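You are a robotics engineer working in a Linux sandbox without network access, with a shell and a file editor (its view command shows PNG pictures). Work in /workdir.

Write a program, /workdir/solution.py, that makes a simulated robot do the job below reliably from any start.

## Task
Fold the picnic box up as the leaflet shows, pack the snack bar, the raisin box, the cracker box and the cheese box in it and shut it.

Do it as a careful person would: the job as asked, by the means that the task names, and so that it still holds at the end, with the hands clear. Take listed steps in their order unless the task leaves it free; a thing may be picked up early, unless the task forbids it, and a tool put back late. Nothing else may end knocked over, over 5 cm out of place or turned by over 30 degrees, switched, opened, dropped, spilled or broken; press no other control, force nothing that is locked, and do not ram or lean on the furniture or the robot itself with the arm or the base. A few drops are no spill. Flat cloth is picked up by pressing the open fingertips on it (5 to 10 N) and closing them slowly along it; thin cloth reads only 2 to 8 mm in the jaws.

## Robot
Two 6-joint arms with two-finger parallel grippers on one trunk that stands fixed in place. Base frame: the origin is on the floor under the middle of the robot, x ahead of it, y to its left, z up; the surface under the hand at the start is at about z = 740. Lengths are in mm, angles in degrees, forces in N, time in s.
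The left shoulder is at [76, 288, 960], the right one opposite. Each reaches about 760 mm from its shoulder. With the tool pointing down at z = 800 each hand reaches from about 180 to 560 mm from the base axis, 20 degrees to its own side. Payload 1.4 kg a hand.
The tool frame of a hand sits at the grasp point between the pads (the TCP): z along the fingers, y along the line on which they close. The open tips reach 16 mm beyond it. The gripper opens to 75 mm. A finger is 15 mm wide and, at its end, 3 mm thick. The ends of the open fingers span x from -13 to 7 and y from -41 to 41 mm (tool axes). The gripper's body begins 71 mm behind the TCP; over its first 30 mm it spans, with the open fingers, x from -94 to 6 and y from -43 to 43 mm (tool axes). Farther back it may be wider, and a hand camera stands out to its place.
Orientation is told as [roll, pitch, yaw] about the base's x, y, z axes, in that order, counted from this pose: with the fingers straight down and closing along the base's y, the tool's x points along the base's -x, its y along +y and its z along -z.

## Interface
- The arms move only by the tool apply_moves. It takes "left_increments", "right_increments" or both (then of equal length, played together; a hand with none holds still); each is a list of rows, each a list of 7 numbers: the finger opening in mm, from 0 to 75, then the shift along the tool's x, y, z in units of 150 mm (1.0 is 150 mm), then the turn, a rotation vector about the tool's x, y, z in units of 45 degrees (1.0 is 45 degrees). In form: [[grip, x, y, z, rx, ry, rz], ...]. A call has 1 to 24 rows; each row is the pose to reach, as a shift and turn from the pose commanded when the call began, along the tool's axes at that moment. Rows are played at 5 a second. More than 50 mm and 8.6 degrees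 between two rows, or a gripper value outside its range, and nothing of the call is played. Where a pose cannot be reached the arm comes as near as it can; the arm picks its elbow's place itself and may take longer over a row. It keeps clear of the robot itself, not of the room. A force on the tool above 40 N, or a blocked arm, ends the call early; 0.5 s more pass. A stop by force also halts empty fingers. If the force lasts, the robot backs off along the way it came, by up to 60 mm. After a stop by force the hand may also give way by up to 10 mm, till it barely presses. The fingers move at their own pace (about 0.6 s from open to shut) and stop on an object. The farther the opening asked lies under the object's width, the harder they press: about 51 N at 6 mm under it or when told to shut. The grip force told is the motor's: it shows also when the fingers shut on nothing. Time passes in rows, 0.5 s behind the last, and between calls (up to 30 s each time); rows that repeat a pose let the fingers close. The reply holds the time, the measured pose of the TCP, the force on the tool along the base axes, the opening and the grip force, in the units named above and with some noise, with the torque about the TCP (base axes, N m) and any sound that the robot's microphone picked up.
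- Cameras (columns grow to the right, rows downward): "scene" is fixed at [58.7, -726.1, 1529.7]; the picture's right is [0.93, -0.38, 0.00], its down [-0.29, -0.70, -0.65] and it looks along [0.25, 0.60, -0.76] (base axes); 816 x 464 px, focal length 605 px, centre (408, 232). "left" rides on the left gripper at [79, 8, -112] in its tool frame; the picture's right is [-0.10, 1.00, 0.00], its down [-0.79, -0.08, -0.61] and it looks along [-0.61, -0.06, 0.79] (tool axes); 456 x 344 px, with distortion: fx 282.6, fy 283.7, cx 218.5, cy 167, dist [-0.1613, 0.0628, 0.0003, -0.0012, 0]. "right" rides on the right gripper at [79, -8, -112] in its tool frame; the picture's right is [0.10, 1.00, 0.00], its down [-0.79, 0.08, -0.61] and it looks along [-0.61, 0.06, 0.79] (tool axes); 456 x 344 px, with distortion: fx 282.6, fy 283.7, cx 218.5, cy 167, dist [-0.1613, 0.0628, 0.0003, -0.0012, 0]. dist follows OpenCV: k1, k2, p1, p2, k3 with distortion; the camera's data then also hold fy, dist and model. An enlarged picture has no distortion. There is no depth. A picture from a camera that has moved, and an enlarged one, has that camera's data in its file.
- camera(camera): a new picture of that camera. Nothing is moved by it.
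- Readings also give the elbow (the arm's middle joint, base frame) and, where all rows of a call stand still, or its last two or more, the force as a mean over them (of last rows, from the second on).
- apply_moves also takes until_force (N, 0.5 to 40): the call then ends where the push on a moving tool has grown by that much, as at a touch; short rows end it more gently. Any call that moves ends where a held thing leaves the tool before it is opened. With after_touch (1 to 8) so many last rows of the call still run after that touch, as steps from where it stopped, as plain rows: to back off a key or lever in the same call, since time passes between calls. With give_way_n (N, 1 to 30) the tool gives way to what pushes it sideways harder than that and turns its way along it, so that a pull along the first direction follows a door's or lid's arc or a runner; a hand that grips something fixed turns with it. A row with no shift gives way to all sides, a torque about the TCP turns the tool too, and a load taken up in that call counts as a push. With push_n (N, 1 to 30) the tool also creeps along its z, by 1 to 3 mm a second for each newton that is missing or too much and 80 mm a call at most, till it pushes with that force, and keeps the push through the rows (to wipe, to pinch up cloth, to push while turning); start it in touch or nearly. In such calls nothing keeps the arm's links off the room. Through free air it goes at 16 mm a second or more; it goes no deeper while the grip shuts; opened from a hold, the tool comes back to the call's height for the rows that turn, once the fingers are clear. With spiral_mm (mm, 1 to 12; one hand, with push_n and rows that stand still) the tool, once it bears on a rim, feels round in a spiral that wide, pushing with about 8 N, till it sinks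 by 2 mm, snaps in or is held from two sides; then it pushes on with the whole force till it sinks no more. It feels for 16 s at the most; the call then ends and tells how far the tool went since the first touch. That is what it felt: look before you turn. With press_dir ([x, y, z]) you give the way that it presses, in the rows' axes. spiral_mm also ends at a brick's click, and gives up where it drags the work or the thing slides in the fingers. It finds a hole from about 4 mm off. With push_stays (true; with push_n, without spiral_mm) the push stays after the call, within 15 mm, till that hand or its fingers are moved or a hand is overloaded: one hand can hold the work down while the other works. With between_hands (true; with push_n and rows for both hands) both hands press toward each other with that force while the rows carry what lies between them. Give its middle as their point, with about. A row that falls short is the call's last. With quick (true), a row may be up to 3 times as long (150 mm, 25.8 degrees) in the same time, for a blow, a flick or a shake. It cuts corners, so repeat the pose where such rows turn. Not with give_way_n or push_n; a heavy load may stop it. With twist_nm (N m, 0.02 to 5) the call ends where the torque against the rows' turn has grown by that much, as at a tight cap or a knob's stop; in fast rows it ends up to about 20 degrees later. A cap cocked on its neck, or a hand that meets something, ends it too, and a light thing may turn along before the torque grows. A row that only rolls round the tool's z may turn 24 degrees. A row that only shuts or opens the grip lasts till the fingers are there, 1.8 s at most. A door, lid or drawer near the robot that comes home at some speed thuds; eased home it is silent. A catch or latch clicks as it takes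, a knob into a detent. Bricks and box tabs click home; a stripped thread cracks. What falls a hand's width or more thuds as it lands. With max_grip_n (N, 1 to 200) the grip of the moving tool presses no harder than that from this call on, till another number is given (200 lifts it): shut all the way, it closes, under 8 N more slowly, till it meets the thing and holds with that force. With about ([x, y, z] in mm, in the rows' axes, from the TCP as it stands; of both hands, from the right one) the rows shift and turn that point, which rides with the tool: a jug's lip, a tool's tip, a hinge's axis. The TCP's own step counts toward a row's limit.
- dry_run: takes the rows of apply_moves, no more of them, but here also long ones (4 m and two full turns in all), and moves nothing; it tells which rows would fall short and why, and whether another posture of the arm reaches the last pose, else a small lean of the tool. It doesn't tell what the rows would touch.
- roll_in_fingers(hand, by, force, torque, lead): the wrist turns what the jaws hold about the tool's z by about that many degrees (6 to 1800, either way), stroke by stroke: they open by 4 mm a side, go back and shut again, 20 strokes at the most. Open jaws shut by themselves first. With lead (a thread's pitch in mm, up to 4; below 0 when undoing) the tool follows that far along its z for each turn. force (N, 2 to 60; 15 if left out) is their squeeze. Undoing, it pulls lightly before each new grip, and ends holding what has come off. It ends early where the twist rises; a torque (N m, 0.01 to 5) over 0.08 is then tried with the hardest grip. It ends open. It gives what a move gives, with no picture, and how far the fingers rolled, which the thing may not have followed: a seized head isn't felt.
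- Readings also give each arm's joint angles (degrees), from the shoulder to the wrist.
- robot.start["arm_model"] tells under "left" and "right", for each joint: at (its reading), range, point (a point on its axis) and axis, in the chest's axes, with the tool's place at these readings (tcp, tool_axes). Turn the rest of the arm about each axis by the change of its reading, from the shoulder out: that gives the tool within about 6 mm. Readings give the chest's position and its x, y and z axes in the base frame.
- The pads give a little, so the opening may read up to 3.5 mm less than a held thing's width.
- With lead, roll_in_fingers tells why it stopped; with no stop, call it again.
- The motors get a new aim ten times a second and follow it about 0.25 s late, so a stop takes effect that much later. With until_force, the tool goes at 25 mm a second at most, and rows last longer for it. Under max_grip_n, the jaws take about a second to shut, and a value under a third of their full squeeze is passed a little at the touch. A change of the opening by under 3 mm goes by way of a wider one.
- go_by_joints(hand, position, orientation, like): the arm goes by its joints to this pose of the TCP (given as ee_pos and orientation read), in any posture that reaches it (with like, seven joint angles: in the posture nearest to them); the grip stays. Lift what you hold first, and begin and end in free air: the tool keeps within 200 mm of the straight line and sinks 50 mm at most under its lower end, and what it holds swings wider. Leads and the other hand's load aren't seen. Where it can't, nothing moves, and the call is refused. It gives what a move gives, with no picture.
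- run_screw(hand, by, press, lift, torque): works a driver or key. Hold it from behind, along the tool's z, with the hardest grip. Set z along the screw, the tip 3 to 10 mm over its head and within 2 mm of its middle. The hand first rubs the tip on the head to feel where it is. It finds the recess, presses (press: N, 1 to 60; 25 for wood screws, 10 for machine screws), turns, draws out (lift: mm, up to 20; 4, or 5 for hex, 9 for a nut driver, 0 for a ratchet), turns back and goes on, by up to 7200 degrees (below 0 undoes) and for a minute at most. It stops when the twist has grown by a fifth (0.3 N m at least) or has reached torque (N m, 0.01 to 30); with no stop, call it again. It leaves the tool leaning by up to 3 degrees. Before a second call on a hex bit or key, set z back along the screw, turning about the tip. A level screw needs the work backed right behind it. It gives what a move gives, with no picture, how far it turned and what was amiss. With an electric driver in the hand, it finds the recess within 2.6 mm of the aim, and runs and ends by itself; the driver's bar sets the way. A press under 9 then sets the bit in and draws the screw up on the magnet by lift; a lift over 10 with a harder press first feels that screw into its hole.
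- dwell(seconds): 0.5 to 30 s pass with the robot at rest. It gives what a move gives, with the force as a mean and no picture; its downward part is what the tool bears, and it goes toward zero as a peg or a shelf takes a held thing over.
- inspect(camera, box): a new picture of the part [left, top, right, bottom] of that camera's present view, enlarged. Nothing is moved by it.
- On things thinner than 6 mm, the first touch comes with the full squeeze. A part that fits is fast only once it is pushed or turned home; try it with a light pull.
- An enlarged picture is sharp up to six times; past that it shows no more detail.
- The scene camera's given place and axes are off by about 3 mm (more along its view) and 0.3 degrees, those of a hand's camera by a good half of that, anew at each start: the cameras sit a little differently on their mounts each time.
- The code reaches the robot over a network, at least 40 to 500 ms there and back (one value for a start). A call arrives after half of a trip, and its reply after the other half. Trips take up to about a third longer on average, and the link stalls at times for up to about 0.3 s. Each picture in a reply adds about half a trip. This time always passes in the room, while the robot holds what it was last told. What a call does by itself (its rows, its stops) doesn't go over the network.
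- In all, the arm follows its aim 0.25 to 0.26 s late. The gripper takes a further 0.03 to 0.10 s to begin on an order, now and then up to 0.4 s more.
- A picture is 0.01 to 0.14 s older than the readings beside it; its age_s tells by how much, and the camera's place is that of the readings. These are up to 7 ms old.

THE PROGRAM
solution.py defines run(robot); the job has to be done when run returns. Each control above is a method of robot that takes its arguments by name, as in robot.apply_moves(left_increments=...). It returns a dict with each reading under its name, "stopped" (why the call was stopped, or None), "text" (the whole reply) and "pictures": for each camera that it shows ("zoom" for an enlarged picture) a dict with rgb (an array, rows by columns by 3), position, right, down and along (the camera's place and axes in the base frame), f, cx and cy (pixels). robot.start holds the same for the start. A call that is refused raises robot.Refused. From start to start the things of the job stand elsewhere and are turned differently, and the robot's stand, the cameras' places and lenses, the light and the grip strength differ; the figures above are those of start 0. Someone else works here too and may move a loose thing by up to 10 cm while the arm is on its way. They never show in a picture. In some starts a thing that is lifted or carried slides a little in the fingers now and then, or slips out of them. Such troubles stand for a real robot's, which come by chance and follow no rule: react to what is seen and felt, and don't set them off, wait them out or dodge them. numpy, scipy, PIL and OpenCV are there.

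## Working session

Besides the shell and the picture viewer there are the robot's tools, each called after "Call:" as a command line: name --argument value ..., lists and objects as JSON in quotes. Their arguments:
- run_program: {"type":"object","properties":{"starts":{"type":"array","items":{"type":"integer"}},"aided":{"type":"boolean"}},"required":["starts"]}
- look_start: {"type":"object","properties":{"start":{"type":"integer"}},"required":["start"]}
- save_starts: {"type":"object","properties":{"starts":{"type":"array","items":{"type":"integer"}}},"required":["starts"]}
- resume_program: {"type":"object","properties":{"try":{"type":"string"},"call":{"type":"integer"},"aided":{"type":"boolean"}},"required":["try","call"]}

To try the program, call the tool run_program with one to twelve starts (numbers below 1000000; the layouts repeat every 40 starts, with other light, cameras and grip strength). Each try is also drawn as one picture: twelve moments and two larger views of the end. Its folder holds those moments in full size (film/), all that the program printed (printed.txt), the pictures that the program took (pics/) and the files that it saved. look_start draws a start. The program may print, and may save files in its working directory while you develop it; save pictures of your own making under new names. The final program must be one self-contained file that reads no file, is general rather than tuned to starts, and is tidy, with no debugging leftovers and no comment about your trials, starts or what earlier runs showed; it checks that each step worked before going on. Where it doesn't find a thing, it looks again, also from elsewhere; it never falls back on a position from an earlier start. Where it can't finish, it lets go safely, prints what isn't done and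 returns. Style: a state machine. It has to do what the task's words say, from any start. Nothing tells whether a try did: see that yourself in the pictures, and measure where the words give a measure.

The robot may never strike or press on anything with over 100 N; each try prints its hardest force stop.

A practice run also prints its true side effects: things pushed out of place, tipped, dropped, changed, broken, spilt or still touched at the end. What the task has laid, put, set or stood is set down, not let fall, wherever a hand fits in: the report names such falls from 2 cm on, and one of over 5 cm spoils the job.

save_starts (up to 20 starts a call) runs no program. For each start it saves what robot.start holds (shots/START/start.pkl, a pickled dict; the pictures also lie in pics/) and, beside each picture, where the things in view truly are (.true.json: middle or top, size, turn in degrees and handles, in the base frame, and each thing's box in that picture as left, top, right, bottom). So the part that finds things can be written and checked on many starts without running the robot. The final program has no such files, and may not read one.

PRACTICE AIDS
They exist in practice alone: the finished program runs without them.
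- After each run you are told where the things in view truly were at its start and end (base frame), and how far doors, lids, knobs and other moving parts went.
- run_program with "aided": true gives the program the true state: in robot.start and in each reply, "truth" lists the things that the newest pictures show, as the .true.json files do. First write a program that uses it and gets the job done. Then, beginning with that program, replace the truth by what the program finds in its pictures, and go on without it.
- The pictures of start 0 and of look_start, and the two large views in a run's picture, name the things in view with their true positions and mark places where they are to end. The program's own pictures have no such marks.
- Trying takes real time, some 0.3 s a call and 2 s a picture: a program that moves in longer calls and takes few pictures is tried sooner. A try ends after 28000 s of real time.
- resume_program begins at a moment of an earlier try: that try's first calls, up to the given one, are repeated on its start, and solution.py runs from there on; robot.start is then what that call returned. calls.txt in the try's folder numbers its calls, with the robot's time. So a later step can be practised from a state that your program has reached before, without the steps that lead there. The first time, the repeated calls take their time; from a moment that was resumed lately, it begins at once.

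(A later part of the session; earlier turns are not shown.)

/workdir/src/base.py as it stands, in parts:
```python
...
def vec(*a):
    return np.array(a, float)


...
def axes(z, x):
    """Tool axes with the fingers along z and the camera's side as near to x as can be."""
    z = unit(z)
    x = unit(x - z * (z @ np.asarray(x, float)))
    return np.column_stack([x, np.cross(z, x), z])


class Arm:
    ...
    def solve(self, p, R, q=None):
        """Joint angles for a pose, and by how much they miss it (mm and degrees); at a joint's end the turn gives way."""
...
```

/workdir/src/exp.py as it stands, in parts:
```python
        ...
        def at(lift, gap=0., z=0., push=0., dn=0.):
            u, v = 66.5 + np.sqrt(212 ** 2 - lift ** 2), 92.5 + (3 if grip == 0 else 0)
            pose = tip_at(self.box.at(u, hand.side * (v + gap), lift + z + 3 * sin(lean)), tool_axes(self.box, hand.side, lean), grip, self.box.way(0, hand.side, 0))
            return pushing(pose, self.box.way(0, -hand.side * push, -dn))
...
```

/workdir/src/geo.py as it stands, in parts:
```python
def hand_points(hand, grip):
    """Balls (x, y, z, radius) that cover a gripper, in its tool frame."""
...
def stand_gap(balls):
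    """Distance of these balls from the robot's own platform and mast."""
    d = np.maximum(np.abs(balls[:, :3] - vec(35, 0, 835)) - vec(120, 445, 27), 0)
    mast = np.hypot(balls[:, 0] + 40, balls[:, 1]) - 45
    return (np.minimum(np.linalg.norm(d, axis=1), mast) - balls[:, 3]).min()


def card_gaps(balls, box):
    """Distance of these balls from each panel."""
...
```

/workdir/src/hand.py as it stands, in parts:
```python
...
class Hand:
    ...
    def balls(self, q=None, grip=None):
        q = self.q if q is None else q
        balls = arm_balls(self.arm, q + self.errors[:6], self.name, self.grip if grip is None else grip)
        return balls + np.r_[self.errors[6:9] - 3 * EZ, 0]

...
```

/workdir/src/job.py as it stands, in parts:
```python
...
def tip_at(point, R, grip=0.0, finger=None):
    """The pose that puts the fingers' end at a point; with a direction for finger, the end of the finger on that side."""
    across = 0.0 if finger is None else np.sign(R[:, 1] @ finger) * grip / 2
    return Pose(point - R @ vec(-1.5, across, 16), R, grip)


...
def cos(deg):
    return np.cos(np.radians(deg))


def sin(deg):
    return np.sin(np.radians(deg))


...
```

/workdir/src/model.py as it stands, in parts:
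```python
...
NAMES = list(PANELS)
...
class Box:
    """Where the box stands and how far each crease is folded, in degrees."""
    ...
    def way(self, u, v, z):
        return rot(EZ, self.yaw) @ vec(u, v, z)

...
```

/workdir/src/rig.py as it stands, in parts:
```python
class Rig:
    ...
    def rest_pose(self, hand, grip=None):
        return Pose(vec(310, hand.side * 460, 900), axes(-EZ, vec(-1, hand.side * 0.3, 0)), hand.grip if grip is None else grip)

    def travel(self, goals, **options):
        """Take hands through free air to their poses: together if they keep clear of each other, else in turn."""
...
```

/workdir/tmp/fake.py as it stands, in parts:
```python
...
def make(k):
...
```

```bash
cd /workdir; cat src/view.py src/hand.py src/dev.py mk.py; cat tmp/k2.py; cat tmp/fake.py
```

```text
def chroma(rgb):
    r, g, b = cv2.GaussianBlur(rgb.astype(np.float32), (0, 0), 0.7).transpose(2, 0, 1)
    return np.log((r + 6) / (b + 6)), np.log((g + 6) / (r + 6)), (r + g + b) / 3, (r + g) / 2 - b


def colour_cast(rgb):
    """How far a camera's picture of the blue table is off its plain colour; None if it shows too little of it."""
    warm, green, light, _ = chroma(rgb)
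    blue = (green - warm > 0.14) & (light > 40)
    if blue.mean() < 0.05:
        return None
    return np.median(warm[blue]) + 0.25, np.median(green[blue]) - 0.15


class View:
    """One picture with its camera; R takes the base frame to the camera's axes."""

    def __init__(self, picture, cast=None):
        self.rgb = picture["rgb"]
        self.R = Rot.from_matrix([picture["right"], picture["down"], picture["along"]]).as_matrix()
        self.p = np.array(picture["position"], float)
        self.f = vec(picture["f"], picture.get("fy", picture["f"]))
        self.centre = vec(picture["cx"], picture["cy"]) - 0.5
        self.dist = np.array(picture.get("dist", np.zeros(5)), float)
        self.size = vec(*self.rgb.shape[1::-1])
        cast = cast or colour_cast(self.rgb) or (0, 0)
        warm, green, self.light, self.yellow = chroma(self.rgb)
        self.warm, self.green = warm - cast[0], green - cast[1]
        self.card = ((self.warm > 0.65) & (self.green > -0.45) & (self.green < -0.08)).astype(np.float32)
        self.table = ((self.green - self.warm > 0.2) & (self.warm > -0.6) & (self.green < 0.32)).astype(np.float32)

    def project(self, points, R=None, p=None):
        """Pixels of these points, and which of them lie in the picture."""
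        c = (points - (self.p if p is None else p)) @ (self.R if R is None else R).T
        xy = c[:, :2] / np.maximum(c[:, 2:], 1.0)
        r2 = (xy * xy).sum(1, keepdims=True)
        k1, k2, p1, p2, _ = self.dist
        near = np.minimum(r2, 2.0)
        swirl = 2 * xy[:, :1] * xy[:, 1:] * vec(p1, p2) + (near + 2 * xy * xy) * vec(p2, p1)
        px = (xy * (1 + k1 * near + k2 * near * near) + swirl) * self.f + self.centre
        return px, (c[:, 2] > 20) & (r2[:, 0] < 2) & (px > 2).all(1) & (px < self.size - 3).all(1)

    def rays(self, px):
        K = np.array([[self.f[0], 0, self.centre[0]], [0, self.f[1], self.centre[1]], [0, 0, 1]])
        xy = cv2.undistortPoints(np.asarray(px, float).reshape(-1, 1, 2), K, self.dist).reshape(-1, 2)
        return np.c_[xy, np.ones(len(xy))] @ self.R

    def on_level(self, px, z):
        d = self.rays(px)
        return self.p + d * ((z - self.p[2]) / d[:, 2:])


def sample(image, px):
    px = px.astype(np.float32)
    if px.ndim == 2:
        return image[tuple(np.clip(np.round(px[:, ::-1]).astype(int), 0, np.array(image.shape[:2]) - 1).T)]
    return cv2.remap(image, px[..., 0], px[..., 1], cv2.INTER_LINEAR, borderMode=cv2.BORDER_REPLICATE)


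def depth_to_card(origin, points, Rs, ts, skip=None):
    """For the ray to each point, the share of its length at which it first meets a panel."""
    first = np.full(len(points), np.inf)
    for i, name in enumerate(NAMES):
        o, d = (origin - ts[i]) @ Rs[i], (points - origin) @ Rs[i]
        k = (BOARD / 2 - o[2]) / np.where(np.abs(d[:, 2]) < 1e-6, 1e-6, d[:, 2])
        hit = (k > 0) & within(PANELS[name][3], o[:2] + k[:, None] * d[:, :2], 0.5)
        if skip is not None:
            hit &= skip != i
        first = np.where(hit, np.minimum(first, k), first)
    return first


def find_edges(view, box, reach, R=None, p=None):
    """Look for the box's outline within reach (mm) of where it is expected: panels, flat points, pixels, normals."""
    eye = view.p if p is None else p
    Rs, ts = box.frames()
    Rp, tp = Rs[EDGE_PANEL], ts[EDGE_PANEL]
    above = np.einsum("ij,ij->i", eye - tp, Rp[:, :, 2]) - BOARD / 2
    flat = np.c_[EDGE_AT, np.where(above > 0, BOARD, 0.0)]
    points = np.einsum("nij,nj->ni", Rp, flat) + tp
    out = np.einsum("nij,nj->ni", Rp[:, :, :2], EDGE_NORMAL)
    px, seen = view.project(points, R, p)
    far = np.linalg.norm(points - eye, axis=1)
    along = view.project(points + np.cross(Rp[:, :, 2], out), R, p)[0] - px
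    normal = np.c_[along[:, 1], -along[:, 0]] / (np.linalg.norm(along, axis=1)[:, None] + 1e-9)
    across = ((view.project(points + out, R, p)[0] - px) * normal).sum(1)
    normal *= np.sign(across)[:, None]
    scale = view.f[0] / far
    seen &= np.abs(across) > 0.2 * scale
    seen &= depth_to_card(eye, points, Rs, ts, EDGE_PANEL) > 1 - 4 / far
    seen &= np.isinf(depth_to_card(eye, points + 6 * out, Rs, ts))
    i = np.flatnonzero(seen)
    if len(i) == 0:
        return i, flat[i], px[i], normal[i], scale[i]
    span = np.clip(reach * scale[i], 2.5, 60)[:, None]
    steps = np.arange(-int(span.max()) - 2, int(span.max()) + 3, 1.0)
    line = px[i, None] + normal[i, None] * steps[:, None]
    drop = sample(view.yellow, line - 0.7 * normal[i, None]) - sample(view.yellow, line + 0.7 * normal[i, None])
    beyond = line + normal[i, None] * (3 + 2.2 * scale[i, None, None])
    good = (sample(view.card, line - 2.5 * normal[i, None]) > 0.5) & (sample(view.table, beyond) > 0.5)
    score = np.where(good & (np.abs(steps) <= span), drop * np.exp(-0.5 * (steps / span) ** 2), 0)
    k = np.clip(score.argmax(1), 1, len(steps) - 2)
    a, b, c = (drop[np.arange(len(i)), k + j] for j in (-1, 0, 1))
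    shift = steps[k] + np.clip(0.5 * (a - c) / np.minimum(a - 2 * b + c, -1e-3), -1, 1)
    found = score.max(1) > 7
    i, shift = i[found], shift[found]
    return EDGE_PANEL[i], flat[i], px[i] + normal[i] * shift[:, None], normal[i], scale[i]


def edge_errors(view, edges, frames, R=None, p=None):
    """How far the outline lies from the edges found, in units of what is to be expected."""
    panel, flat, px, normal, scale = edges
    points = np.einsum("nij,nj->ni", frames[0][panel], flat) + frames[1][panel]
    return ((view.project(points, R, p)[0] - px) * normal).sum(1) / np.hypot(0.5, 0.5 * scale)


def settle(errors, x, spread, soft=1.5, rounds=3):
    """Robust least squares of errors(x), with x held to zero by its spread; also gives the weight of the result."""
    for _ in range(rounds):
        e = errors(x)
        J = np.column_stack([(errors(x + d) - e) / 1e-3 for d in np.eye(len(x)) * 1e-3])
        w = 1 / (1 + (e / soft) ** 2)
        weight = J.T @ (J * w[:, None]) + np.diag(1 / spread ** 2)
        x = x - np.linalg.solve(weight, J.T @ (w * e) + x / spread ** 2)
    return x, weight


def agreement(view, box):
    """Card minus table inside the box's outline, counted in pixels."""
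    mask = np.zeros(view.card.shape, np.uint8)
    for R, t, name in zip(*box.frames(), NAMES):
        corners = PANELS[name][3]
        rim = np.linspace(corners, np.roll(corners, -1, 0), 3, endpoint=False).transpose(1, 0, 2).reshape(-1, 2)
        px = view.project(np.c_[rim, np.full(len(rim), BOARD / 2)] @ R.T + t)[0]
        cv2.fillPoly(mask, [np.round(np.clip(px, -2000, 3000)).astype(np.int32)], 1)
    inside = mask > 0
    return view.card[inside].sum() - view.table[inside].sum()


def search_box(views, box, reach, turn):
    """The pose within this reach and turn of the given one that best fits the pictures, roughly, and how well."""
    Rs, ts = Box(0, 0, 0, box.folds).frames()
    inner = np.einsum("nij,nj->ni", Rs[EDGE_PANEL, :, :2], EDGE_AT - 9 * EDGE_NORMAL) + ts[EDGE_PANEL]
    outer = np.einsum("nij,nj->ni", Rs[EDGE_PANEL, :, :2], EDGE_AT + 9 * EDGE_NORMAL) + ts[EDGE_PANEL]
    best, step = box.copy(), max(reach / 14, 4.0)
    while True:
        shifts = np.arange(-reach, reach + 0.1, step)
        shifts = np.array([(x, y, 0) for x in shifts for y in shifts]) + vec(best.x, best.y, 0)
        clear = [np.isinf(depth_to_card(v.p, outer @ rot(EZ, best.yaw).T + vec(best.x, best.y, 0), *best.frames())) for v in views]
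        found = []
        for yaw in best.yaw + np.linspace(-turn, turn, 2 * int(np.ceil(turn * 3 / step)) + 1):
            score = np.zeros(len(shifts))
            for view, free in zip(views, clear):
                for points, sign in ((inner[::3], 1), (outer[free][::3], -1)):
                    px, seen = view.project((points @ rot(EZ, yaw).T + shifts[:, None]).reshape(-1, 3))
                    score += sign * (seen * sample(view.card - view.table, px)).reshape(len(shifts), -1).sum(1)
            found.append((score.max(), *shifts[score.argmax(), :2], yaw))
        score, best.x, best.y, best.yaw = max(found)
        if step <= 4:
            return best, score
        reach, turn, step = 1.5 * step, step / 2, max(step / 3, 4.0)


def moved_camera(view, x):
    """The camera's axes and place after a shift and a turn (degrees) about a point before it."""
    turn = expm(np.radians(x[3:]))
    pivot = view.p + 150 * view.R[2]
    return view.R @ turn.T, pivot + x[:3] + turn @ (view.p - pivot)


def place_camera(view, box, spread):
    """Where a camera truly is, from the box's outline: its shift and turn, and the weight of that; None if it is not seen."""
    x, frames = np.zeros(6), box.frames()
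    for reach in (36, 24, 12, 6, 3, 2):
        edges = find_edges(view, box, reach, *moved_camera(view, x))
        if len(edges[0]) < 35:
            return None
        x, weight = settle(lambda y: edge_errors(view, edges, frames, *moved_camera(view, y)), x, spread, max(1.5, reach / 2))
    if np.median(np.abs(edge_errors(view, edges, frames, *moved_camera(view, x)))) > 0.8:
        return None
    return x, weight


def fit_box(views, box, folds=(), reach=12.0, slack=15.0):
    """Fit the box's pose and these folds to its edges; gives the box, what is uncertain of each, and the edges that agree."""
    spread = np.r_[slack, slack, slack / 3, np.full(len(folds), 12.0), np.tile([0.3, 0.3, 1.0, 0.3, 0.3, 0.3], len(views))]
    n = 3 + len(folds)

    def posed(x):
        new = Box(box.x + x[0], box.y + x[1], box.yaw + x[2], box.folds)
        new.folds.update({name: box.folds.get(name, 0.0) + d for name, d in zip(folds, x[3:])})
        return new, [moved_camera(v, y) for v, y in zip(views, x[n:].reshape(-1, 6))]

    def errors(x):
        new, cameras = posed(x)
        frames = new.frames()
        return np.concatenate([edge_errors(v, e, frames, *c) for v, e, c in zip(views, edges, cameras)])

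    x = np.zeros(len(spread))
    for r in (reach, reach * 0.6, reach * 0.3, 2):
        new, cameras = posed(x)
        edges = [find_edges(v, new, max(r, 2), *c) for v, c in zip(views, cameras)]
        x, weight = settle(errors, x, spread, max(1.5, r / 2))
    doubt = np.sqrt(np.diag(np.linalg.inv(weight)))
    return posed(x)[0], dict(zip(("x", "y", "yaw", *folds), doubt)), int((np.abs(errors(x)) < 2).sum())


def read_pose(reading, name):
    turn = Rot.from_euler("xyz", reading[name + "_orientation"], degrees=True).as_matrix()
    return np.array(reading[name + "_ee_pos"], float), turn @ DOWN


def find_tip(view, px):
    """The apex of a dark fingertip near this pixel, or None."""
    x, y = np.round(px).astype(int)
    patch = cv2.resize(view.light[y - 16:y + 20, x - 18:x + 18], None, fx=4, fy=4)
    finger, ground = np.percentile(patch[100:], 10), np.percentile(patch[:60], 25)
    if ground < 1.5 * finger + 5:
        return None
    labels = cv2.connectedComponents((patch < (finger + ground) / 2).astype(np.uint8))[1]
    mask = labels == np.bincount(labels[-1], minlength=2)[1:].argmax() + 1
    top = np.argmax(mask.sum(1) >= 12)
    if not 4 <= top < 100 or mask[top + 12].sum() > 48:
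        return None
    return vec(x - 18, y - 16) + (vec(np.nonzero(mask[top:top + 10])[1].mean(), top) - 1.5) / 4


class Hand:
    """One arm with its gripper and camera, and what is known of the errors of its readings.

    The errors are: offsets of the six joints, a shift of the base, the sag of three joints, and the camera's seat."""

    SPREAD = vec(0.7, 0.7, 0.7, 3, 3, 3, 15, 5, 4, 0.4, 0.5, 0.5, 1.5, 1.5, 1.5, 0.25, 0.25, 0.25)
    STIFFNESS = vec(220, 280, 180, 25, 17, 7)

    def __init__(self, start, name):
        self.name, self.side = name, 1 if name == "left" else -1
        self.arm = Arm(start, name)
        self.errors = np.zeros(len(self.SPREAD))
        self.aim = read_pose(start, name)
        self.q = self.arm.solve(*self.aim)[0]
        self.grip, self.goal = start[name + "_opening"], None
        view = View(start["pictures"][name])
        self.eye, self.eye_axes = (view.p - self.aim[0]) @ self.aim[1], view.R @ self.aim[1]
        self.cast = colour_cast(view.rgb)

    def true_pose(self, p, R, q, errors=None):
        """Where the tool truly is when it reads p and R, at the joint angles q."""
        e = self.errors if errors is None else errors
        p0, R0, points, dirs = self.arm.chain(q)
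        masses = np.array([(points[1] + points[2]) / 2, (points[2] + points[3]) / 2, points[4], p0 + R0 @ vec(-43, 0, -130)])
        share = vec(1.4, 1.0, 0.45, 0.9) * (np.arange(6)[:, None] < vec(2, 3, 4, 6))
        lever = share @ masses - share.sum(1)[:, None] * points
        torque = 0.0098 * (lever[:, 0] * dirs[:, 1] - lever[:, 1] * dirs[:, 0])
        dq = e[:6] + vec(0, 0, 0, 0.2, 0.15, 0.2) * np.tanh(torque / 0.05)
        dq[1:4] += (e[9:12] + vec(0.2, 1.2, 0.3)) * torque[1:4] / vec(8, 5, 1.5)
        p1, R1 = self.arm.chain(q + dq)[:2]
        return p + p1 - p0 + e[6:9], R1 @ R0.T @ R

    def command(self, p, R, q):
        """The pose to ask for so that the tool truly comes to p and R, its joint angles, and by how much they miss."""
        pc, Rc = p, R
        for _ in range(3):
            q, miss = self.arm.solve(pc, Rc, q)
            pt, Rt = self.true_pose(pc, Rc, q)
            pc, Rc = pc + p - pt, R @ Rt.T @ Rc
        return pc, Rot.from_matrix(Rc).as_matrix(), q, miss

    def pose(self):
        """The true pose that the hand is told to keep."""
        return self.goal or Pose(*self.true_pose(*self.aim, self.q), self.grip)

    def strain(self, q, force):
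        """By how much the joints must be told to go on for the fingertips to push with this force."""
        p, R, points, dirs = self.arm.chain(q)
        return np.degrees(np.cross(dirs, p + 16 * R[:, 2] - points) @ force / 1000 / self.STIFFNESS)

    def balls(self, q=None, grip=None):
        q = self.q if q is None else q
        balls = arm_balls(self.arm, q + self.errors[:6], self.name, self.grip if grip is None else grip)
        return balls + np.r_[self.errors[6:9] - 3 * EZ, 0]

    def reading_of(self, view):
        R = view.R.T @ self.eye_axes
        p = view.p - R @ self.eye
        return p, R, self.arm.solve(p, R, self.q)[0]

    def tip_pixels(self, view, errors):
        """Where the tips of the open fingers are to be seen."""
        tips = np.array([(4.7, -39.85, 16), (4.7, 39.85, 16)])
        return view.project(tips, self.eye_axes @ expm(np.radians(errors[15:18])), self.eye + errors[12:15])[0]

    def tips_in(self, views):
        """Where the tips of the open fingers are seen, or None."""
        found = [[find_tip(view, px) for px in self.tip_pixels(view, 0 * self.errors)] for view in views]
        found = [pair for pair in found if all(px is not None for px in pair)]
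        return np.median(found, 0) if len(found) > 1 else None

    def camera(self, reading, errors=None):
        """The true axes and place of the hand's camera at this reading."""
        e = self.errors if errors is None else errors
        p, R = self.true_pose(*reading, e)
        return self.eye_axes @ expm(np.radians(e[15:18])) @ R.T, p + R @ (self.eye + e[12:15])


def calibrate(sightings, hands, box):
    """Find both arms' errors and the box's pose from where the cameras saw themselves to be.

    A sighting is (hand or None for the scene camera, reading, view, shift and turn, weight).
    Gives the box, the scene camera's shift and turn, and the worst disagreement left."""
    n = len(Hand.SPREAD)
    spread = np.r_[Hand.SPREAD, Hand.SPREAD, 4, 4, 4, 0.3, 0.3, 0.3, 30, 30, 10]
    jitter = np.diag(vec(0.6, 0.6, 0.6, 0.2, 0.2, 0.2) ** 2)
    views = [[s[2] for s in sightings if s[0] is hand] for hand in hands]
    tips = [hand.tips_in(seen) for hand, seen in zip(hands, views)]
    roots = [np.linalg.cholesky(np.linalg.inv(np.linalg.inv(s[4]) + jitter)).T for s in sightings]

    def errors(x):
        turn, centre, out = rot(EZ, x[-1]), box.at(0, 0, 0), []
        for (hand, reading, view, moved, _), root in zip(sightings, roots):
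            if hand is None:
                R, p = view.R @ expm(np.radians(x[2 * n + 3:2 * n + 6])).T, view.p + x[2 * n:2 * n + 3]
            else:
                R, p = hand.camera(reading, x[hands.index(hand) * n:][:n])
            R, p = R @ turn, centre + turn.T @ (p - centre - vec(x[-3], x[-2], 0))
            model = np.r_[p + 150 * R[2] - view.p - 150 * view.R[2], np.degrees(cv2.Rodrigues(R.T @ view.R)[0].ravel())]
            out.append(root @ (model - moved))
        for i, hand in enumerate(hands):
            if tips[i] is not None:
                out.append((hand.tip_pixels(views[i][0], x[i * n:][:n]) - tips[i]).ravel() / 0.7)
        return np.concatenate(out)

    x = settle(errors, np.zeros(len(spread)), spread, 50, 2)[0]
    x = settle(errors, x, spread, 3, 2)[0]
    for i, hand in enumerate(hands):
        hand.errors = x[i * n:][:n]
    return Box(box.x + x[-3], box.y + x[-2], box.yaw + x[-1]), x[2 * n:2 * n + 6], np.abs(errors(x)).max()


# ---------------- development harness
import pickle, base64, zlib, time
TN = {'front wall': 'front', 'back wall': 'back', 'lid': 'lid', 'tuck flap': 'tuck', 'lid flap': 'tuck'}
for s_ in HANDS:
    TN.update({s_ + ' outer wall': s_ + ' outer', s_ + ' wall top': s_ + ' top', s_ + ' inner wall': s_ + ' inner', s_ + ' front ear': s_ + ' front ear', s_ + ' back ear': s_ + ' back ear', s_ + ' lid wing': s_ + ' wing'})
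def short(n): return ''.join(w[0] for w in n.split()).upper() if ' ' in n else n[:2]
ABORT = True
class Counted:
    def __init__(s, robot, n): s.robot, s.n, s.start, s.Refused, s.log, s.truth = robot, n, robot.start, robot.Refused, [], robot.start.get('truth', [])
    def __getattr__(s, name):
        def call(**kw):
            r = getattr(s.robot, name)(**kw); s.n += 1; s.truth = r.get('truth', s.truth)
            s.log.append((s.n, name, {k: v for k, v in r.items() if k not in ('pictures', 'arm_model')}, [h.q.copy() for h in s.job.hands]))
            odd = [str(v)[:90] for k, v in r.items() if v and (k == 'stopped' or 'out of reach' in k or 'sound' in k or 'heard' in k)]
            if odd: print('   !', s.n, *odd)
            if r.get('stopped') and ABORT: s.job.note('stopped'); raise Trouble('dev abort')
            return r
        return call
def overlay(v, B, k=1):
    im = cv2.resize(v.rgb[:, :, ::-1], None, fx=k, fy=k, interpolation=cv2.INTER_CUBIC).copy(); Rs, ts = B.frames()
    for i, n in enumerate(NAMES):
        o = PANELS[n][3]; P = np.vstack([np.linspace(a, b, 8) for a, b in zip(o, np.roll(o, -1, 0))]); px, ok = v.project(np.c_[P, np.full(len(P), 1.5)] @ Rs[i].T + ts[i])
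        q = np.round(((px + .5) * k - .5) * 16).astype(np.int32)
        for j in range(len(q) - 1):
            if ok[j] and ok[j + 1]: cv2.line(im, tuple(map(int, q[j])), tuple(map(int, q[j + 1])), (0, 0, 255), 1, cv2.LINE_AA, 4)
    return im
class Dev(Job):
    def note(self, *words, views=(), box=None, shot=None):
        R = self.robot; T = {t['name']: t for t in R.truth}; out = [R.n, *[round(float(w), 1) if isinstance(w, (float, np.floating)) else w.round(1).tolist() if isinstance(w, np.ndarray) else w for w in words]]
        if box is not None:
            out = out[:3] + ['est', round(box.x, 1), round(box.y, 1), round(box.yaw, 1), {short(k): round(float(a)) for k, a in box.folds.items() if k in words[2]}, 'sd', [float(x) for x in words[2].values()]]
            for i, v in enumerate(views): cv2.imwrite('z%03d%s.png' % (R.n, 'abcd'[i]), overlay(v, box))
            pickle.dump(([(v.rgb, v.R, v.p, v.f, v.centre, v.dist) for v in views], vars(self.box), vars(box), R.truth), open('m%03d.pkl' % R.n, 'wb'))
        elif self.box is not None:
            h = self.worker; p, Rm = h.true_pose(*read_pose(self.reading, h.name), h.q); g = h.pose()
            out += ['tip', self.box.local(p + Rm @ vec(-1.5, 0, 16)).round().astype(int).tolist(), 'd', ((p + 16 * Rm[:, 2] - g.p - 16 * g.R[:, 2]) @ rot(EZ, self.box.yaw)).round().astype(int).tolist(), 'a', int(np.degrees(np.linalg.norm(logm(Rm.T @ g.R)))), 'F', [int(x) for x in self.reading[h.name + '_wrist_force']], 'H', int(self.reading[self.other(h).name + '_wrist_force'][2])]
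        if 'picnic box' in T:
            b = T['picnic box']; out += ['|', int(b['centre'][0]), int(b['centre'][1]), int(b['yaw'] + 90), *(['tilt', b['tilt']] if b['tilt'] else [])]
            out += [' '.join('%s%d' % (short(TN.get(n[11:], n)), round(t['now'])) for n, t in T.items() if 'now' in t and abs(t['now']) > 1.9)]
        print(*out)
    def zoom(self, w=110, at=(0, 0, 40)):
        px = View(self.scene_picture).project(self.box.at(*at)[None])[0][0]
        r = self.robot.inspect(camera='scene', box=[int(max(0, px[0] - w)), int(max(0, px[1] - w * .57)), int(min(816, px[0] + w)), int(min(464, px[1] + w * .57))])
        cv2.imwrite('z%03ds.png' % self.robot.n, r['pictures']['zoom']['rgb'][:, :, ::-1])
    def tipshot(self, hand):
        r = self.robot.inspect(camera=hand.name, box=[150, 75, 302, 189])
        cv2.imwrite('z%03dt.png' % self.robot.n, r['pictures']['zoom']['rgb'][:, :, ::-1])
def pack(o):
    if isinstance(o, dict): return {k: pack(v) for k, v in o.items()}
    if isinstance(o, list): return [pack(v) for v in o]
    if isinstance(o, Pose): return ('POSE', tuple(o))
    if type(o).__name__ in ('Hand', 'Arm', 'Box', 'Snack'): return ('OBJ', type(o).__name__, pack(vars(o)))
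    return o
def unpack(o):
    if isinstance(o, dict): return {k: unpack(v) for k, v in o.items()}
    if isinstance(o, list): return [unpack(v) for v in o]
    if isinstance(o, tuple) and len(o) == 2 and isinstance(o[0], str) and o[0] == 'POSE': return Pose(*o[1])
    if isinstance(o, tuple) and len(o) == 3 and isinstance(o[0], str) and o[0] == 'OBJ':
        x = object.__new__(globals()[o[1]]); vars(x).update(unpack(o[2])); return x
    return o
def run(robot):
    if SNAP:
        n, state, d = pickle.loads(zlib.decompress(base64.b64decode(SNAP))); job = object.__new__(Dev); vars(job).update(unpack(d))
        job.robot = Counted(robot, n); job.worker = job.hands[job.worker]; state = FIRST or state
    else:
        job = Dev(Counted(robot, 0)); state = 'survey'; job.scene_picture = dict(robot.start['pictures']['scene'], rgb=np.zeros((464, 816, 3), np.uint8))
    job.robot.job = job
    for h in job.hands: vars(h).setdefault('goal', None)
    try:
        while True:
            d = {k: v for k, v in vars(job).items() if k != 'robot'}; d['worker'] = job.hands.index(job.worker); d['reading'] = {k: v for k, v in job.reading.items() if k not in ('pictures', 'truth', 'text')}
            open('snap_%s_%d.txt' % (state, job.robot.n), 'w').write(base64.b64encode(zlib.compress(pickle.dumps((job.robot.n, state, pack(d))))).decode())
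            print('==', state, job.robot.n, 't', job.reading.get('time_s'))
            if state in ('done', LAST): break
            state = getattr(job, state)()
    except Trouble as e:
        print('TROUBLE', e)
    finally:
        pickle.dump(job.robot.log, open('log.pkl', 'wb'))
"""mk.py [LAST] [snapfile [FIRST]]: build a development solution.py"""
import sys,os
a=sys.argv[1:]+['']*3
src=''.join(open(f'/workdir/src/{n}.py').read() for n in('base','model','geo','view','hand','snack','rig','job') if os.path.exists(f'/workdir/src/{n}.py'))
src+=f"\nLAST={a[0]!r}\nFIRST={a[2]!r}\nSNAP={open(a[1]).read() if a[1] else ''!r}\n"+open('/workdir/src/dev.py').read()
if a[2].startswith('exp'): src+='\n'+open('/workdir/src/exp.py').read()
open('/workdir/solution.py','w').write(src)
exec(open('/workdir/tmp/fake.py').read().split("if __name__")[0])
J=make(36);h=J.hands[0];J.travel({x:J.rest_pose(x) for x in J.hands})
print(h.arm.lo,h.arm.hi)
def pose(end,a,e,f,sg,s=36,r=42):
    B=J.box;radial=B.way(end*cos(a),0,sin(a));w=B.way(-sin(f),cos(e)*cos(f),sin(e)*cos(f))
    R=axes(-w,sg*radial);o=unit(w-radial*(radial@w));n=B.way(-end*sin(a),0,cos(a))
    fold=np.degrees(np.arctan2(o@n,o@B.way(0,1,0)))
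    return tip_at(B.at(end*66.5,105,1.5)+r*radial+s*o,R,3),fold,np.degrees(np.arcsin(w@radial))
for end,x in((1,330),(1,390),(-1,420)):
  for sg in(1,-1):
    print('end',end,'x',x,'sg',sg)
    for a in(0,30,60,90,115,141):
        row=[]
        for e in(35,45,55,65):
            J.box=Box(x,0,0);P,fold,inpl=pose(end,a,e,0,sg);name='back' if end>0 else 'front';J.box.folds={name:a,'left '+name+' ear':fold}
            if end<0: J.box.folds['back']=83
            best=None
            for q0 in(h.arm.q0,h.arm.q0+vec(0,0,0,0,-60,80),h.arm.q0+vec(0,0,0,0,-60,-80)):
                q,m=h.arm.solve(P.p,P.R,q0)
                if best is None or m<best[1]-.1: best=q,m
            q,m=best;b=h.balls(q,3);g=card_gaps(b,J.box);g[NAMES.index('left '+name+' ear')]=99
            row.append(f'e{e} '+(f'miss{m:3.0f}                          ' if m>1 else f'f{fold:3.0f} q7 {q[5]:4.0f} lim{np.minimum(q-h.arm.lo,h.arm.hi-q).min():3.0f} t{(b[:,2]-b[:,3]).min()-737:3.0f} s{stand_gap(b[4:]):3.0f} c{g.min():3.0f}'))
        print('  a%3d'%a,' | '.join(row))
"""kinematic dry run: fake.py starts [first_state]"""
import sys,os,pickle,json,time
exec(''.join(open(f'/workdir/src/{n}.py').read() for n in('base','model','geo','view','hand','snack','rig','job') if os.path.exists(f'/workdir/src/{n}.py')))
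class FakeRobot:
    class Refused(Exception): pass
    def __init__(s,S): s.start=S; s.t=0; s.P={h:read_pose(S,h) for h in HANDS}; s.n=0; s.g={h:75. for h in HANDS}
    def reading(s):
        r={'stopped':None}
        for h in HANDS: r.update({h+'_ee_pos':s.P[h][0],h+'_orientation':Rot.from_matrix(s.P[h][1]@DOWN).as_euler('xyz',degrees=True),h+'_wrist_force':[0,0,0],h+'_opening':s.g[h]})
        return r
    def apply_moves(s,**k):
        for h in HANDS:
            rows=k.get(h+'_increments')
            if rows:
                p0,R0=s.P[h];a=(p0,R0);n=len(rows);assert n<=24
                for r in rows:
                    b=(p0+R0@np.array(r[1:4])*150,R0@expm(np.radians(np.array(r[4:])*45)));assert np.linalg.norm(b[0]-a[0])<50 and np.degrees(np.linalg.norm(logm(a[1].T@b[1])))<8.6;a=b
                s.P[h]=a;s.g[h]=r[0]
        s.t+=n*.2+.8;s.n+=1;return s.reading()
    def dwell(s,seconds): s.t+=seconds+.3;return s.reading()
class Fake(Job):
    def look(s,h,true=True): s.pics+=1;return None
    def measure(s,*a,**k): pass
    def note(s,*a,**k): pass
    def zoom(s,*a): pass
    def tipshot(s,*a): pass
    def touch(s,h,p): s.move({h:[p]})
    def locate(s,*f): s.travel({h: s.view_pose(h, -30, 110, 15, 0, 100, 300) for h in s.hands})
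    def force(s,h): return -h.pose().push
    def play(s,rows,**o):
        n=max(len(r) for r in rows.values())
        for i in range(0,n,2):
            st={h:(rows[h][min(i,len(rows[h])-1)] if h in rows else (h.q,h.grip)) for h in s.hands}
            for h in rows:
                q,g=st[h];ob=s.other(h).balls(*st[s.other(h)]);r=s.room(h,q,g,ob);b=h.balls(q,g)
                s.low=np.minimum(s.low,[r[2],min(r[3]+30,gap(b[:17],ob),gap(b,ob[:17])),(b[:33,2]-b[:33,3]).min()-740,r[5]]);s.lim=np.minimum(s.lim,np.minimum(q-h.arm.lo,h.arm.hi-q))
        return super().play(rows,**o)
def make(k):
    S=pickle.load(open(f'/workdir/shots/{k}/start.pkl','rb'));T=json.load(open(f'/workdir/shots/{k}/pics/000_scene.true.json'));T={t['name']:t for t in (T.get('things',T) if isinstance(T,dict) else T)}
    J=Fake(FakeRobot(S));b=T['picnic box'];J.box=Box(b['centre'][0],b['centre'][1],b['yaw']+90);J.pics=0;J.T=T
    for h in J.hands:
        def wrap(h=h,f=h.command):
            def c(p,R,q):
                o=f(p,R,q)
                if q is not h.arm.q0: J.miss=max(J.miss,o[3])
                return o
            h.command=c
        wrap()
    J.worker=J.hands[int(J.box.y<0)];J.low=np.full(4,999.);J.lim=np.full(6,999.);J.miss=0
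    return J
def go(J,state,last='done',show=True):
    while state not in(last,'done'):
        J.low=np.full(4,999.);J.lim=np.full(6,999.);J.miss=0;t=J.robot.t;c=time.time()
        try: nxt=getattr(J,state)()
        except Trouble as e: nxt='done';print('  TROUBLE',state,e)
        bad=J.low[0]<42 or J.low[1]<55 or J.low[2]<6 or J.low[3]<15 or J.miss>6
        if show or bad: print(f'  {state:14s} t{J.robot.t-t:4.0f} cpu{time.time()-c:3.0f} stand/arm/table/leaf',J.low.round().astype(int),'lim',J.lim.round().astype(int),'miss',round(J.miss,1),'BAD' if bad else '')
        state=nxt
if __name__=='__main__':
    for k in eval(sys.argv[1]):
        J=make(k);print(k,round(J.box.x),round(J.box.y),round(J.box.yaw));go(J,sys.argv[2],sys.argv[3] if len(sys.argv)>3 else 'done',len(eval(sys.argv[1]))<4)
```

```bash
cd /workdir; cat > tmp/k3.py <<'E'
exec(open('/workdir/tmp/fake.py').read().split("if __name__")[0])
J=make(36);h=J.hands[0];J.travel({x:J.rest_pose(x) for x in J.hands})
print(h.arm.lo,h.arm.hi)
def pose(end,a,f,psi,sg,s=36,r=40):
    B=J.box;radial=B.way(end*cos(a),0,sin(a));n=B.way(-end*sin(a),0,cos(a));o=cos(f)*B.way(0,1,0)+sin(f)*n
    R=axes(-(cos(psi)*o+sin(psi)*radial),sg*(cos(psi)*radial-sin(psi)*o))
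    return tip_at(B.at(end*66.5,105,1.5)+r*radial+s*o,R,3)
def ok(end,a,f,psi,sg):
    P=pose(end,a,f,psi,sg);name='back' if end>0 else 'front';J.box.folds={name:a,'left '+name+' ear':f}
    if end<0: J.box.folds['back']=83
    hp=hand_points('left',3);z=((hp[:,:3]@P.R.T+P.p)[:,2]-hp[:,3])[:19].min()-740
    if z<10: return 't'
    for q0 in(h.arm.q0,h.arm.q0+vec(0,0,0,0,-60,80),h.arm.q0+vec(0,0,0,0,-60,-80)):
        q,m=h.arm.solve(P.p,P.R,q0)
        if m<1: break
    else: return '.'
    b=h.balls(q,3);g=card_gaps(b,J.box);g[NAMES.index('left '+name+' ear')]=99
    if (b[:17,2]-b[:17,3]).min()<752: return 't'
    if stand_gap(b[4:])<42: return 's'
    if g.min()<2: return 'c'
    return 'O' if np.minimum(q-h.arm.lo,h.arm.hi-q).min()>6 else 'o'
end,x,yaw,sg=map(int,sys.argv[1:5]);J.box=Box(x,0,yaw)
A=(0,30,60,90,115,141);F=(-45,-30,-15,0,15,30,45,60)
print('end',end,x,yaw,'sg',sg,'cols: a',A,'chars: f',F)
for psi in(-15,0,15,25,35,45,55):
    print('%4d'%psi,' | '.join(''.join(ok(end,a,f,psi,sg) for f in F) for a in A))
E
(for a in "1 330 0 -1" "1 330 20 -1" "1 330 -20 -1" "1 420 0 -1"; do python3 tmp/k3.py $a|tail -8; done > tmp/o1.txt &
for a in "-1 430 0 1" "-1 430 0 -1" "1 330 0 1" "-1 430 -20 -1"; do python3 tmp/k3.py $a|tail -9; done > tmp/o2.txt; wait); cat tmp/o1.txt tmp/o2.txt
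```

```text
end 1 330 0 sg -1 cols: a (0, 30, 60, 90, 115, 141) chars: f (-45, -30, -15, 0, 15, 30, 45, 60)
 -15 tttttOOO | ttttttOO | tttttttt | tttttttt | tttttttt | .ttttttt
   0 tttttOOO | tttttOOO | tttttttO | tttttttt | tttttttt | ..tttttt
  15 tttttOOO | ttttOOOO | tttttOOO | tttttttt | ..tttttt | ...ttttt
  25 tttttt.. | ttttOOOO | ttttOOOO | tttttttt | ..ottttt | ..ottttt
  35 tttttt.. | tttt.cOO | tttOccOO | ..cOccOO | ..cOtttt | ..c.tttt
  45 ttttttt. | ttt..ccO | tt.ccccO | .ccccccO | .ccccstt | .cc.tttt
  55 tttttttt | ttt..... | t..ccccc | .ccccccc | .cccccct | cccs.ttt
end 1 330 20 sg -1 cols: a (0, 30, 60, 90, 115, 141) chars: f (-45, -30, -15, 0, 15, 30, 45, 60)
 -15 tttttOOO | ttttttsO | tttttttt | tttttttt | tttttttt | .ttttttt
   0 tttttOOO | tttttOOO | ttttttts | tttttttt | tttttttt | ..tttttt
  15 tttttOOO | ttttOOOO | tttttOss | tttttttt | .otttttt | .Osttttt
  25 ttttttOO | ttttOOOO | ttttOOOs | tttttttt | .OOttttt | OO.ttttt
  35 ttttttOO | ttttccOO | tttOccOs | .ccOccss | Occstttt | Oc..tttt
  45 ttttttt. | tttccccO | ttcccccO | ccccccss | ccccs.tt | cc..tttt
  55 tttttttt | ttt.cccc | tccccccc | ccccccss | cccccsst | csss.ttt
end 1 330 -20 sg -1 cols: a (0, 30, 60, 90, 115, 141) chars: f (-45, -30, -15, 0, 15, 30, 45, 60)
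 -15 tttttOOO | ttttttOO | tttttttt | tttttttt | tttttttt | .ttttttt
   0 ttttt.OO | tttttOOO | tttttttO | tttttttt | tttttttt | ..tttttt
  15 ttttt... | tttt.OOO | tttttOOO | tttttttt | ..tttttt | ...ttttt
  25 tttttt.. | tttt..OO | ttttOOOO | tttttttt | ...ttttt | ...ttttt
  35 tttttt.. | tttt...O | ttt.ccOO | ...OccOO | ...otttt | ...ctttt
  45 ttttttt. | ttt..... | tt..cccO | ...ccccO | ...ccctt | ...ctttt
  55 tttttttt | ttt..... | t....ccc | ..cccccc | ..ccccct | ..ccsttt
end 1 420 0 sg -1 cols: a (0, 30, 60, 90, 115, 141) chars: f (-45, -30, -15, 0, 15, 30, 45, 60)
 -15 tttttOOO | ttttttOO | tttttttt | tttttttt | tttttttt | .ttttttt
   0 tttttOOO | tttttOOO | tttttttO | tttttttt | tttttttt | ..tttttt
  15 ttttt... | ttttoOOO | tttttOOO | tttttttt | ..tttttt | ...ttttt
  25 tttttt.. | tttt.OOO | ttttOOOO | tttttttt | ..ottttt | ..ottttt
  35 tttttt.. | tttt...o | ttt.ccOO | ..cOccOO | ..cOtttt | ..cctttt
  45 ttttttt. | ttt..... | tt..cccO | ..cccccO | .ccccctt | .ccctttt
  55 tttttttt | ttt..... | t....ccc | .ccccccc | .cccccct | .ccccttt
[-146.  -86.    4.  -86.    4. -116.] [171. 116. 173.  86. 176. 116.]
end -1 430 0 sg 1 cols: a (0, 30, 60, 90, 115, 141) chars: f (-45, -30, -15, 0, 15, 30, 45, 60)
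 -15 tttttOOO | ttttttt. | tttttttt | tttttttt | tttttttt | tttttttt
   0 tttttOOO | ttttttOO | tttttttt | tttttttt | tttttttt | .ttttttt
  15 tttttsss | tttttOOO | ttttttO. | tttttttt | .ttttttt | ..tttttt
  25 tttttsss | tttttOOO | tttttOOO | tttttttt | ..tttttt | ..tttttt
  35 ttttt.ss | ttttsOOO | ttttOOOO | ..oOcc.. | ..ottttt | ..ottttt
  45 tttttt.s | ttttssOO | tttOOOOO | ..oOOOO. | ..oOtttt | ..ottttt
  55 ttttttts | ttttssss | ttsOOOOO | ..oOOOOc | ..oOOttt | ..cttttt
[-146.  -86.    4.  -86.    4. -116.] [171. 116. 173.  86. 176. 116.]
end -1 430 0 sg -1 cols: a (0, 30, 60, 90, 115, 141) chars: f (-45, -30, -15, 0, 15, 30, 45, 60)
 -15 ttttt... | ttttt... | tttttttt | tttttttt | tttttttt | tttttttt
   0 ttttt... | ttttt... | ttttttt. | tttttttt | tttttttt | OOtttttt
  15 ttttt... | tttt.... | ttttt... | tttttttt | OOtttttt | OOtttttt
  25 tttttt.. | tttts... | tttto... | tttttttt | OOOttttt | OOOttttt
  35 tttttt.. | ttttso.. | tttOO... | OOOOO... | OOOOtttt | OOOttttt
  45 ttttttt. | ttt..o.. | ttsOOO.. | OOOOOo.. | OOOOOttt | cOO.tttt
  55 tttttttt | ttt..so. | tsOOOOo. | OOOOOO.. | OOOOO..t | cc..tttt
[-146.  -86.    4.  -86.    4. -116.] [171. 116. 173.  86. 176. 116.]
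end 1 330 0 sg 1 cols: a (0, 30, 60, 90, 115, 141) chars: f (-45, -30, -15, 0, 15, 30, 45, 60)
 -15 ttttt... | ttttttt. | tttttttt | tttttttt | tttttttt | tttttttt
   0 ttttt... | tttttt.. | tttttttt | tttttttt | tttttttt | Ottttttt
  15 ttttt... | ttttt... | tttttt.. | tttttttt | .ttttttt | OOtttttt
  25 ttttt... | ttttt... | ttttt... | tttttttt | OOtttttt | OOtttttt
  35 ttttt... | tttto... | tttto... | .OOOc... | OOOttttt | OOOttttt
  45 ttttt... | tttt.... | tttOo... | .OOOo... | OOOOtttt | OOOttttt
  55 tttttt.. | tttt.... | tt.co... | OOcco... | Occcottt | Occttttt
[-146.  -86.    4.  -86.    4. -116.] [171. 116. 173.  86. 176. 116.]
end -1 430 -20 sg -1 cols: a (0, 30, 60, 90, 115, 141) chars: f (-45, -30, -15, 0, 15, 30, 45, 60)
 -15 ttttt... | ttttt... | tttttttt | tttttttt | tttttttt | tttttttt
   0 ttttt... | ttttt... | ttttttt. | tttttttt | tttttttt | OOtttttt
  15 ttttt... | tttt.... | ttttt... | tttttttt | OOtttttt | OOtttttt
  25 tttttt.. | tttt.... | tttt.... | tttttttt | OOOttttt | OO.ttttt
  35 tttttt.. | tttt.... | ttt..... | OOOo.... | OOO.tttt | Oo.ttttt
  45 ttttttt. | ttto.... | ttOo.... | OOOO.... | OOO..ttt | o...tttt
  55 tttttttt | ttts.... | tOOO.... | OOOOo... | OOO....t | ....tttt
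```

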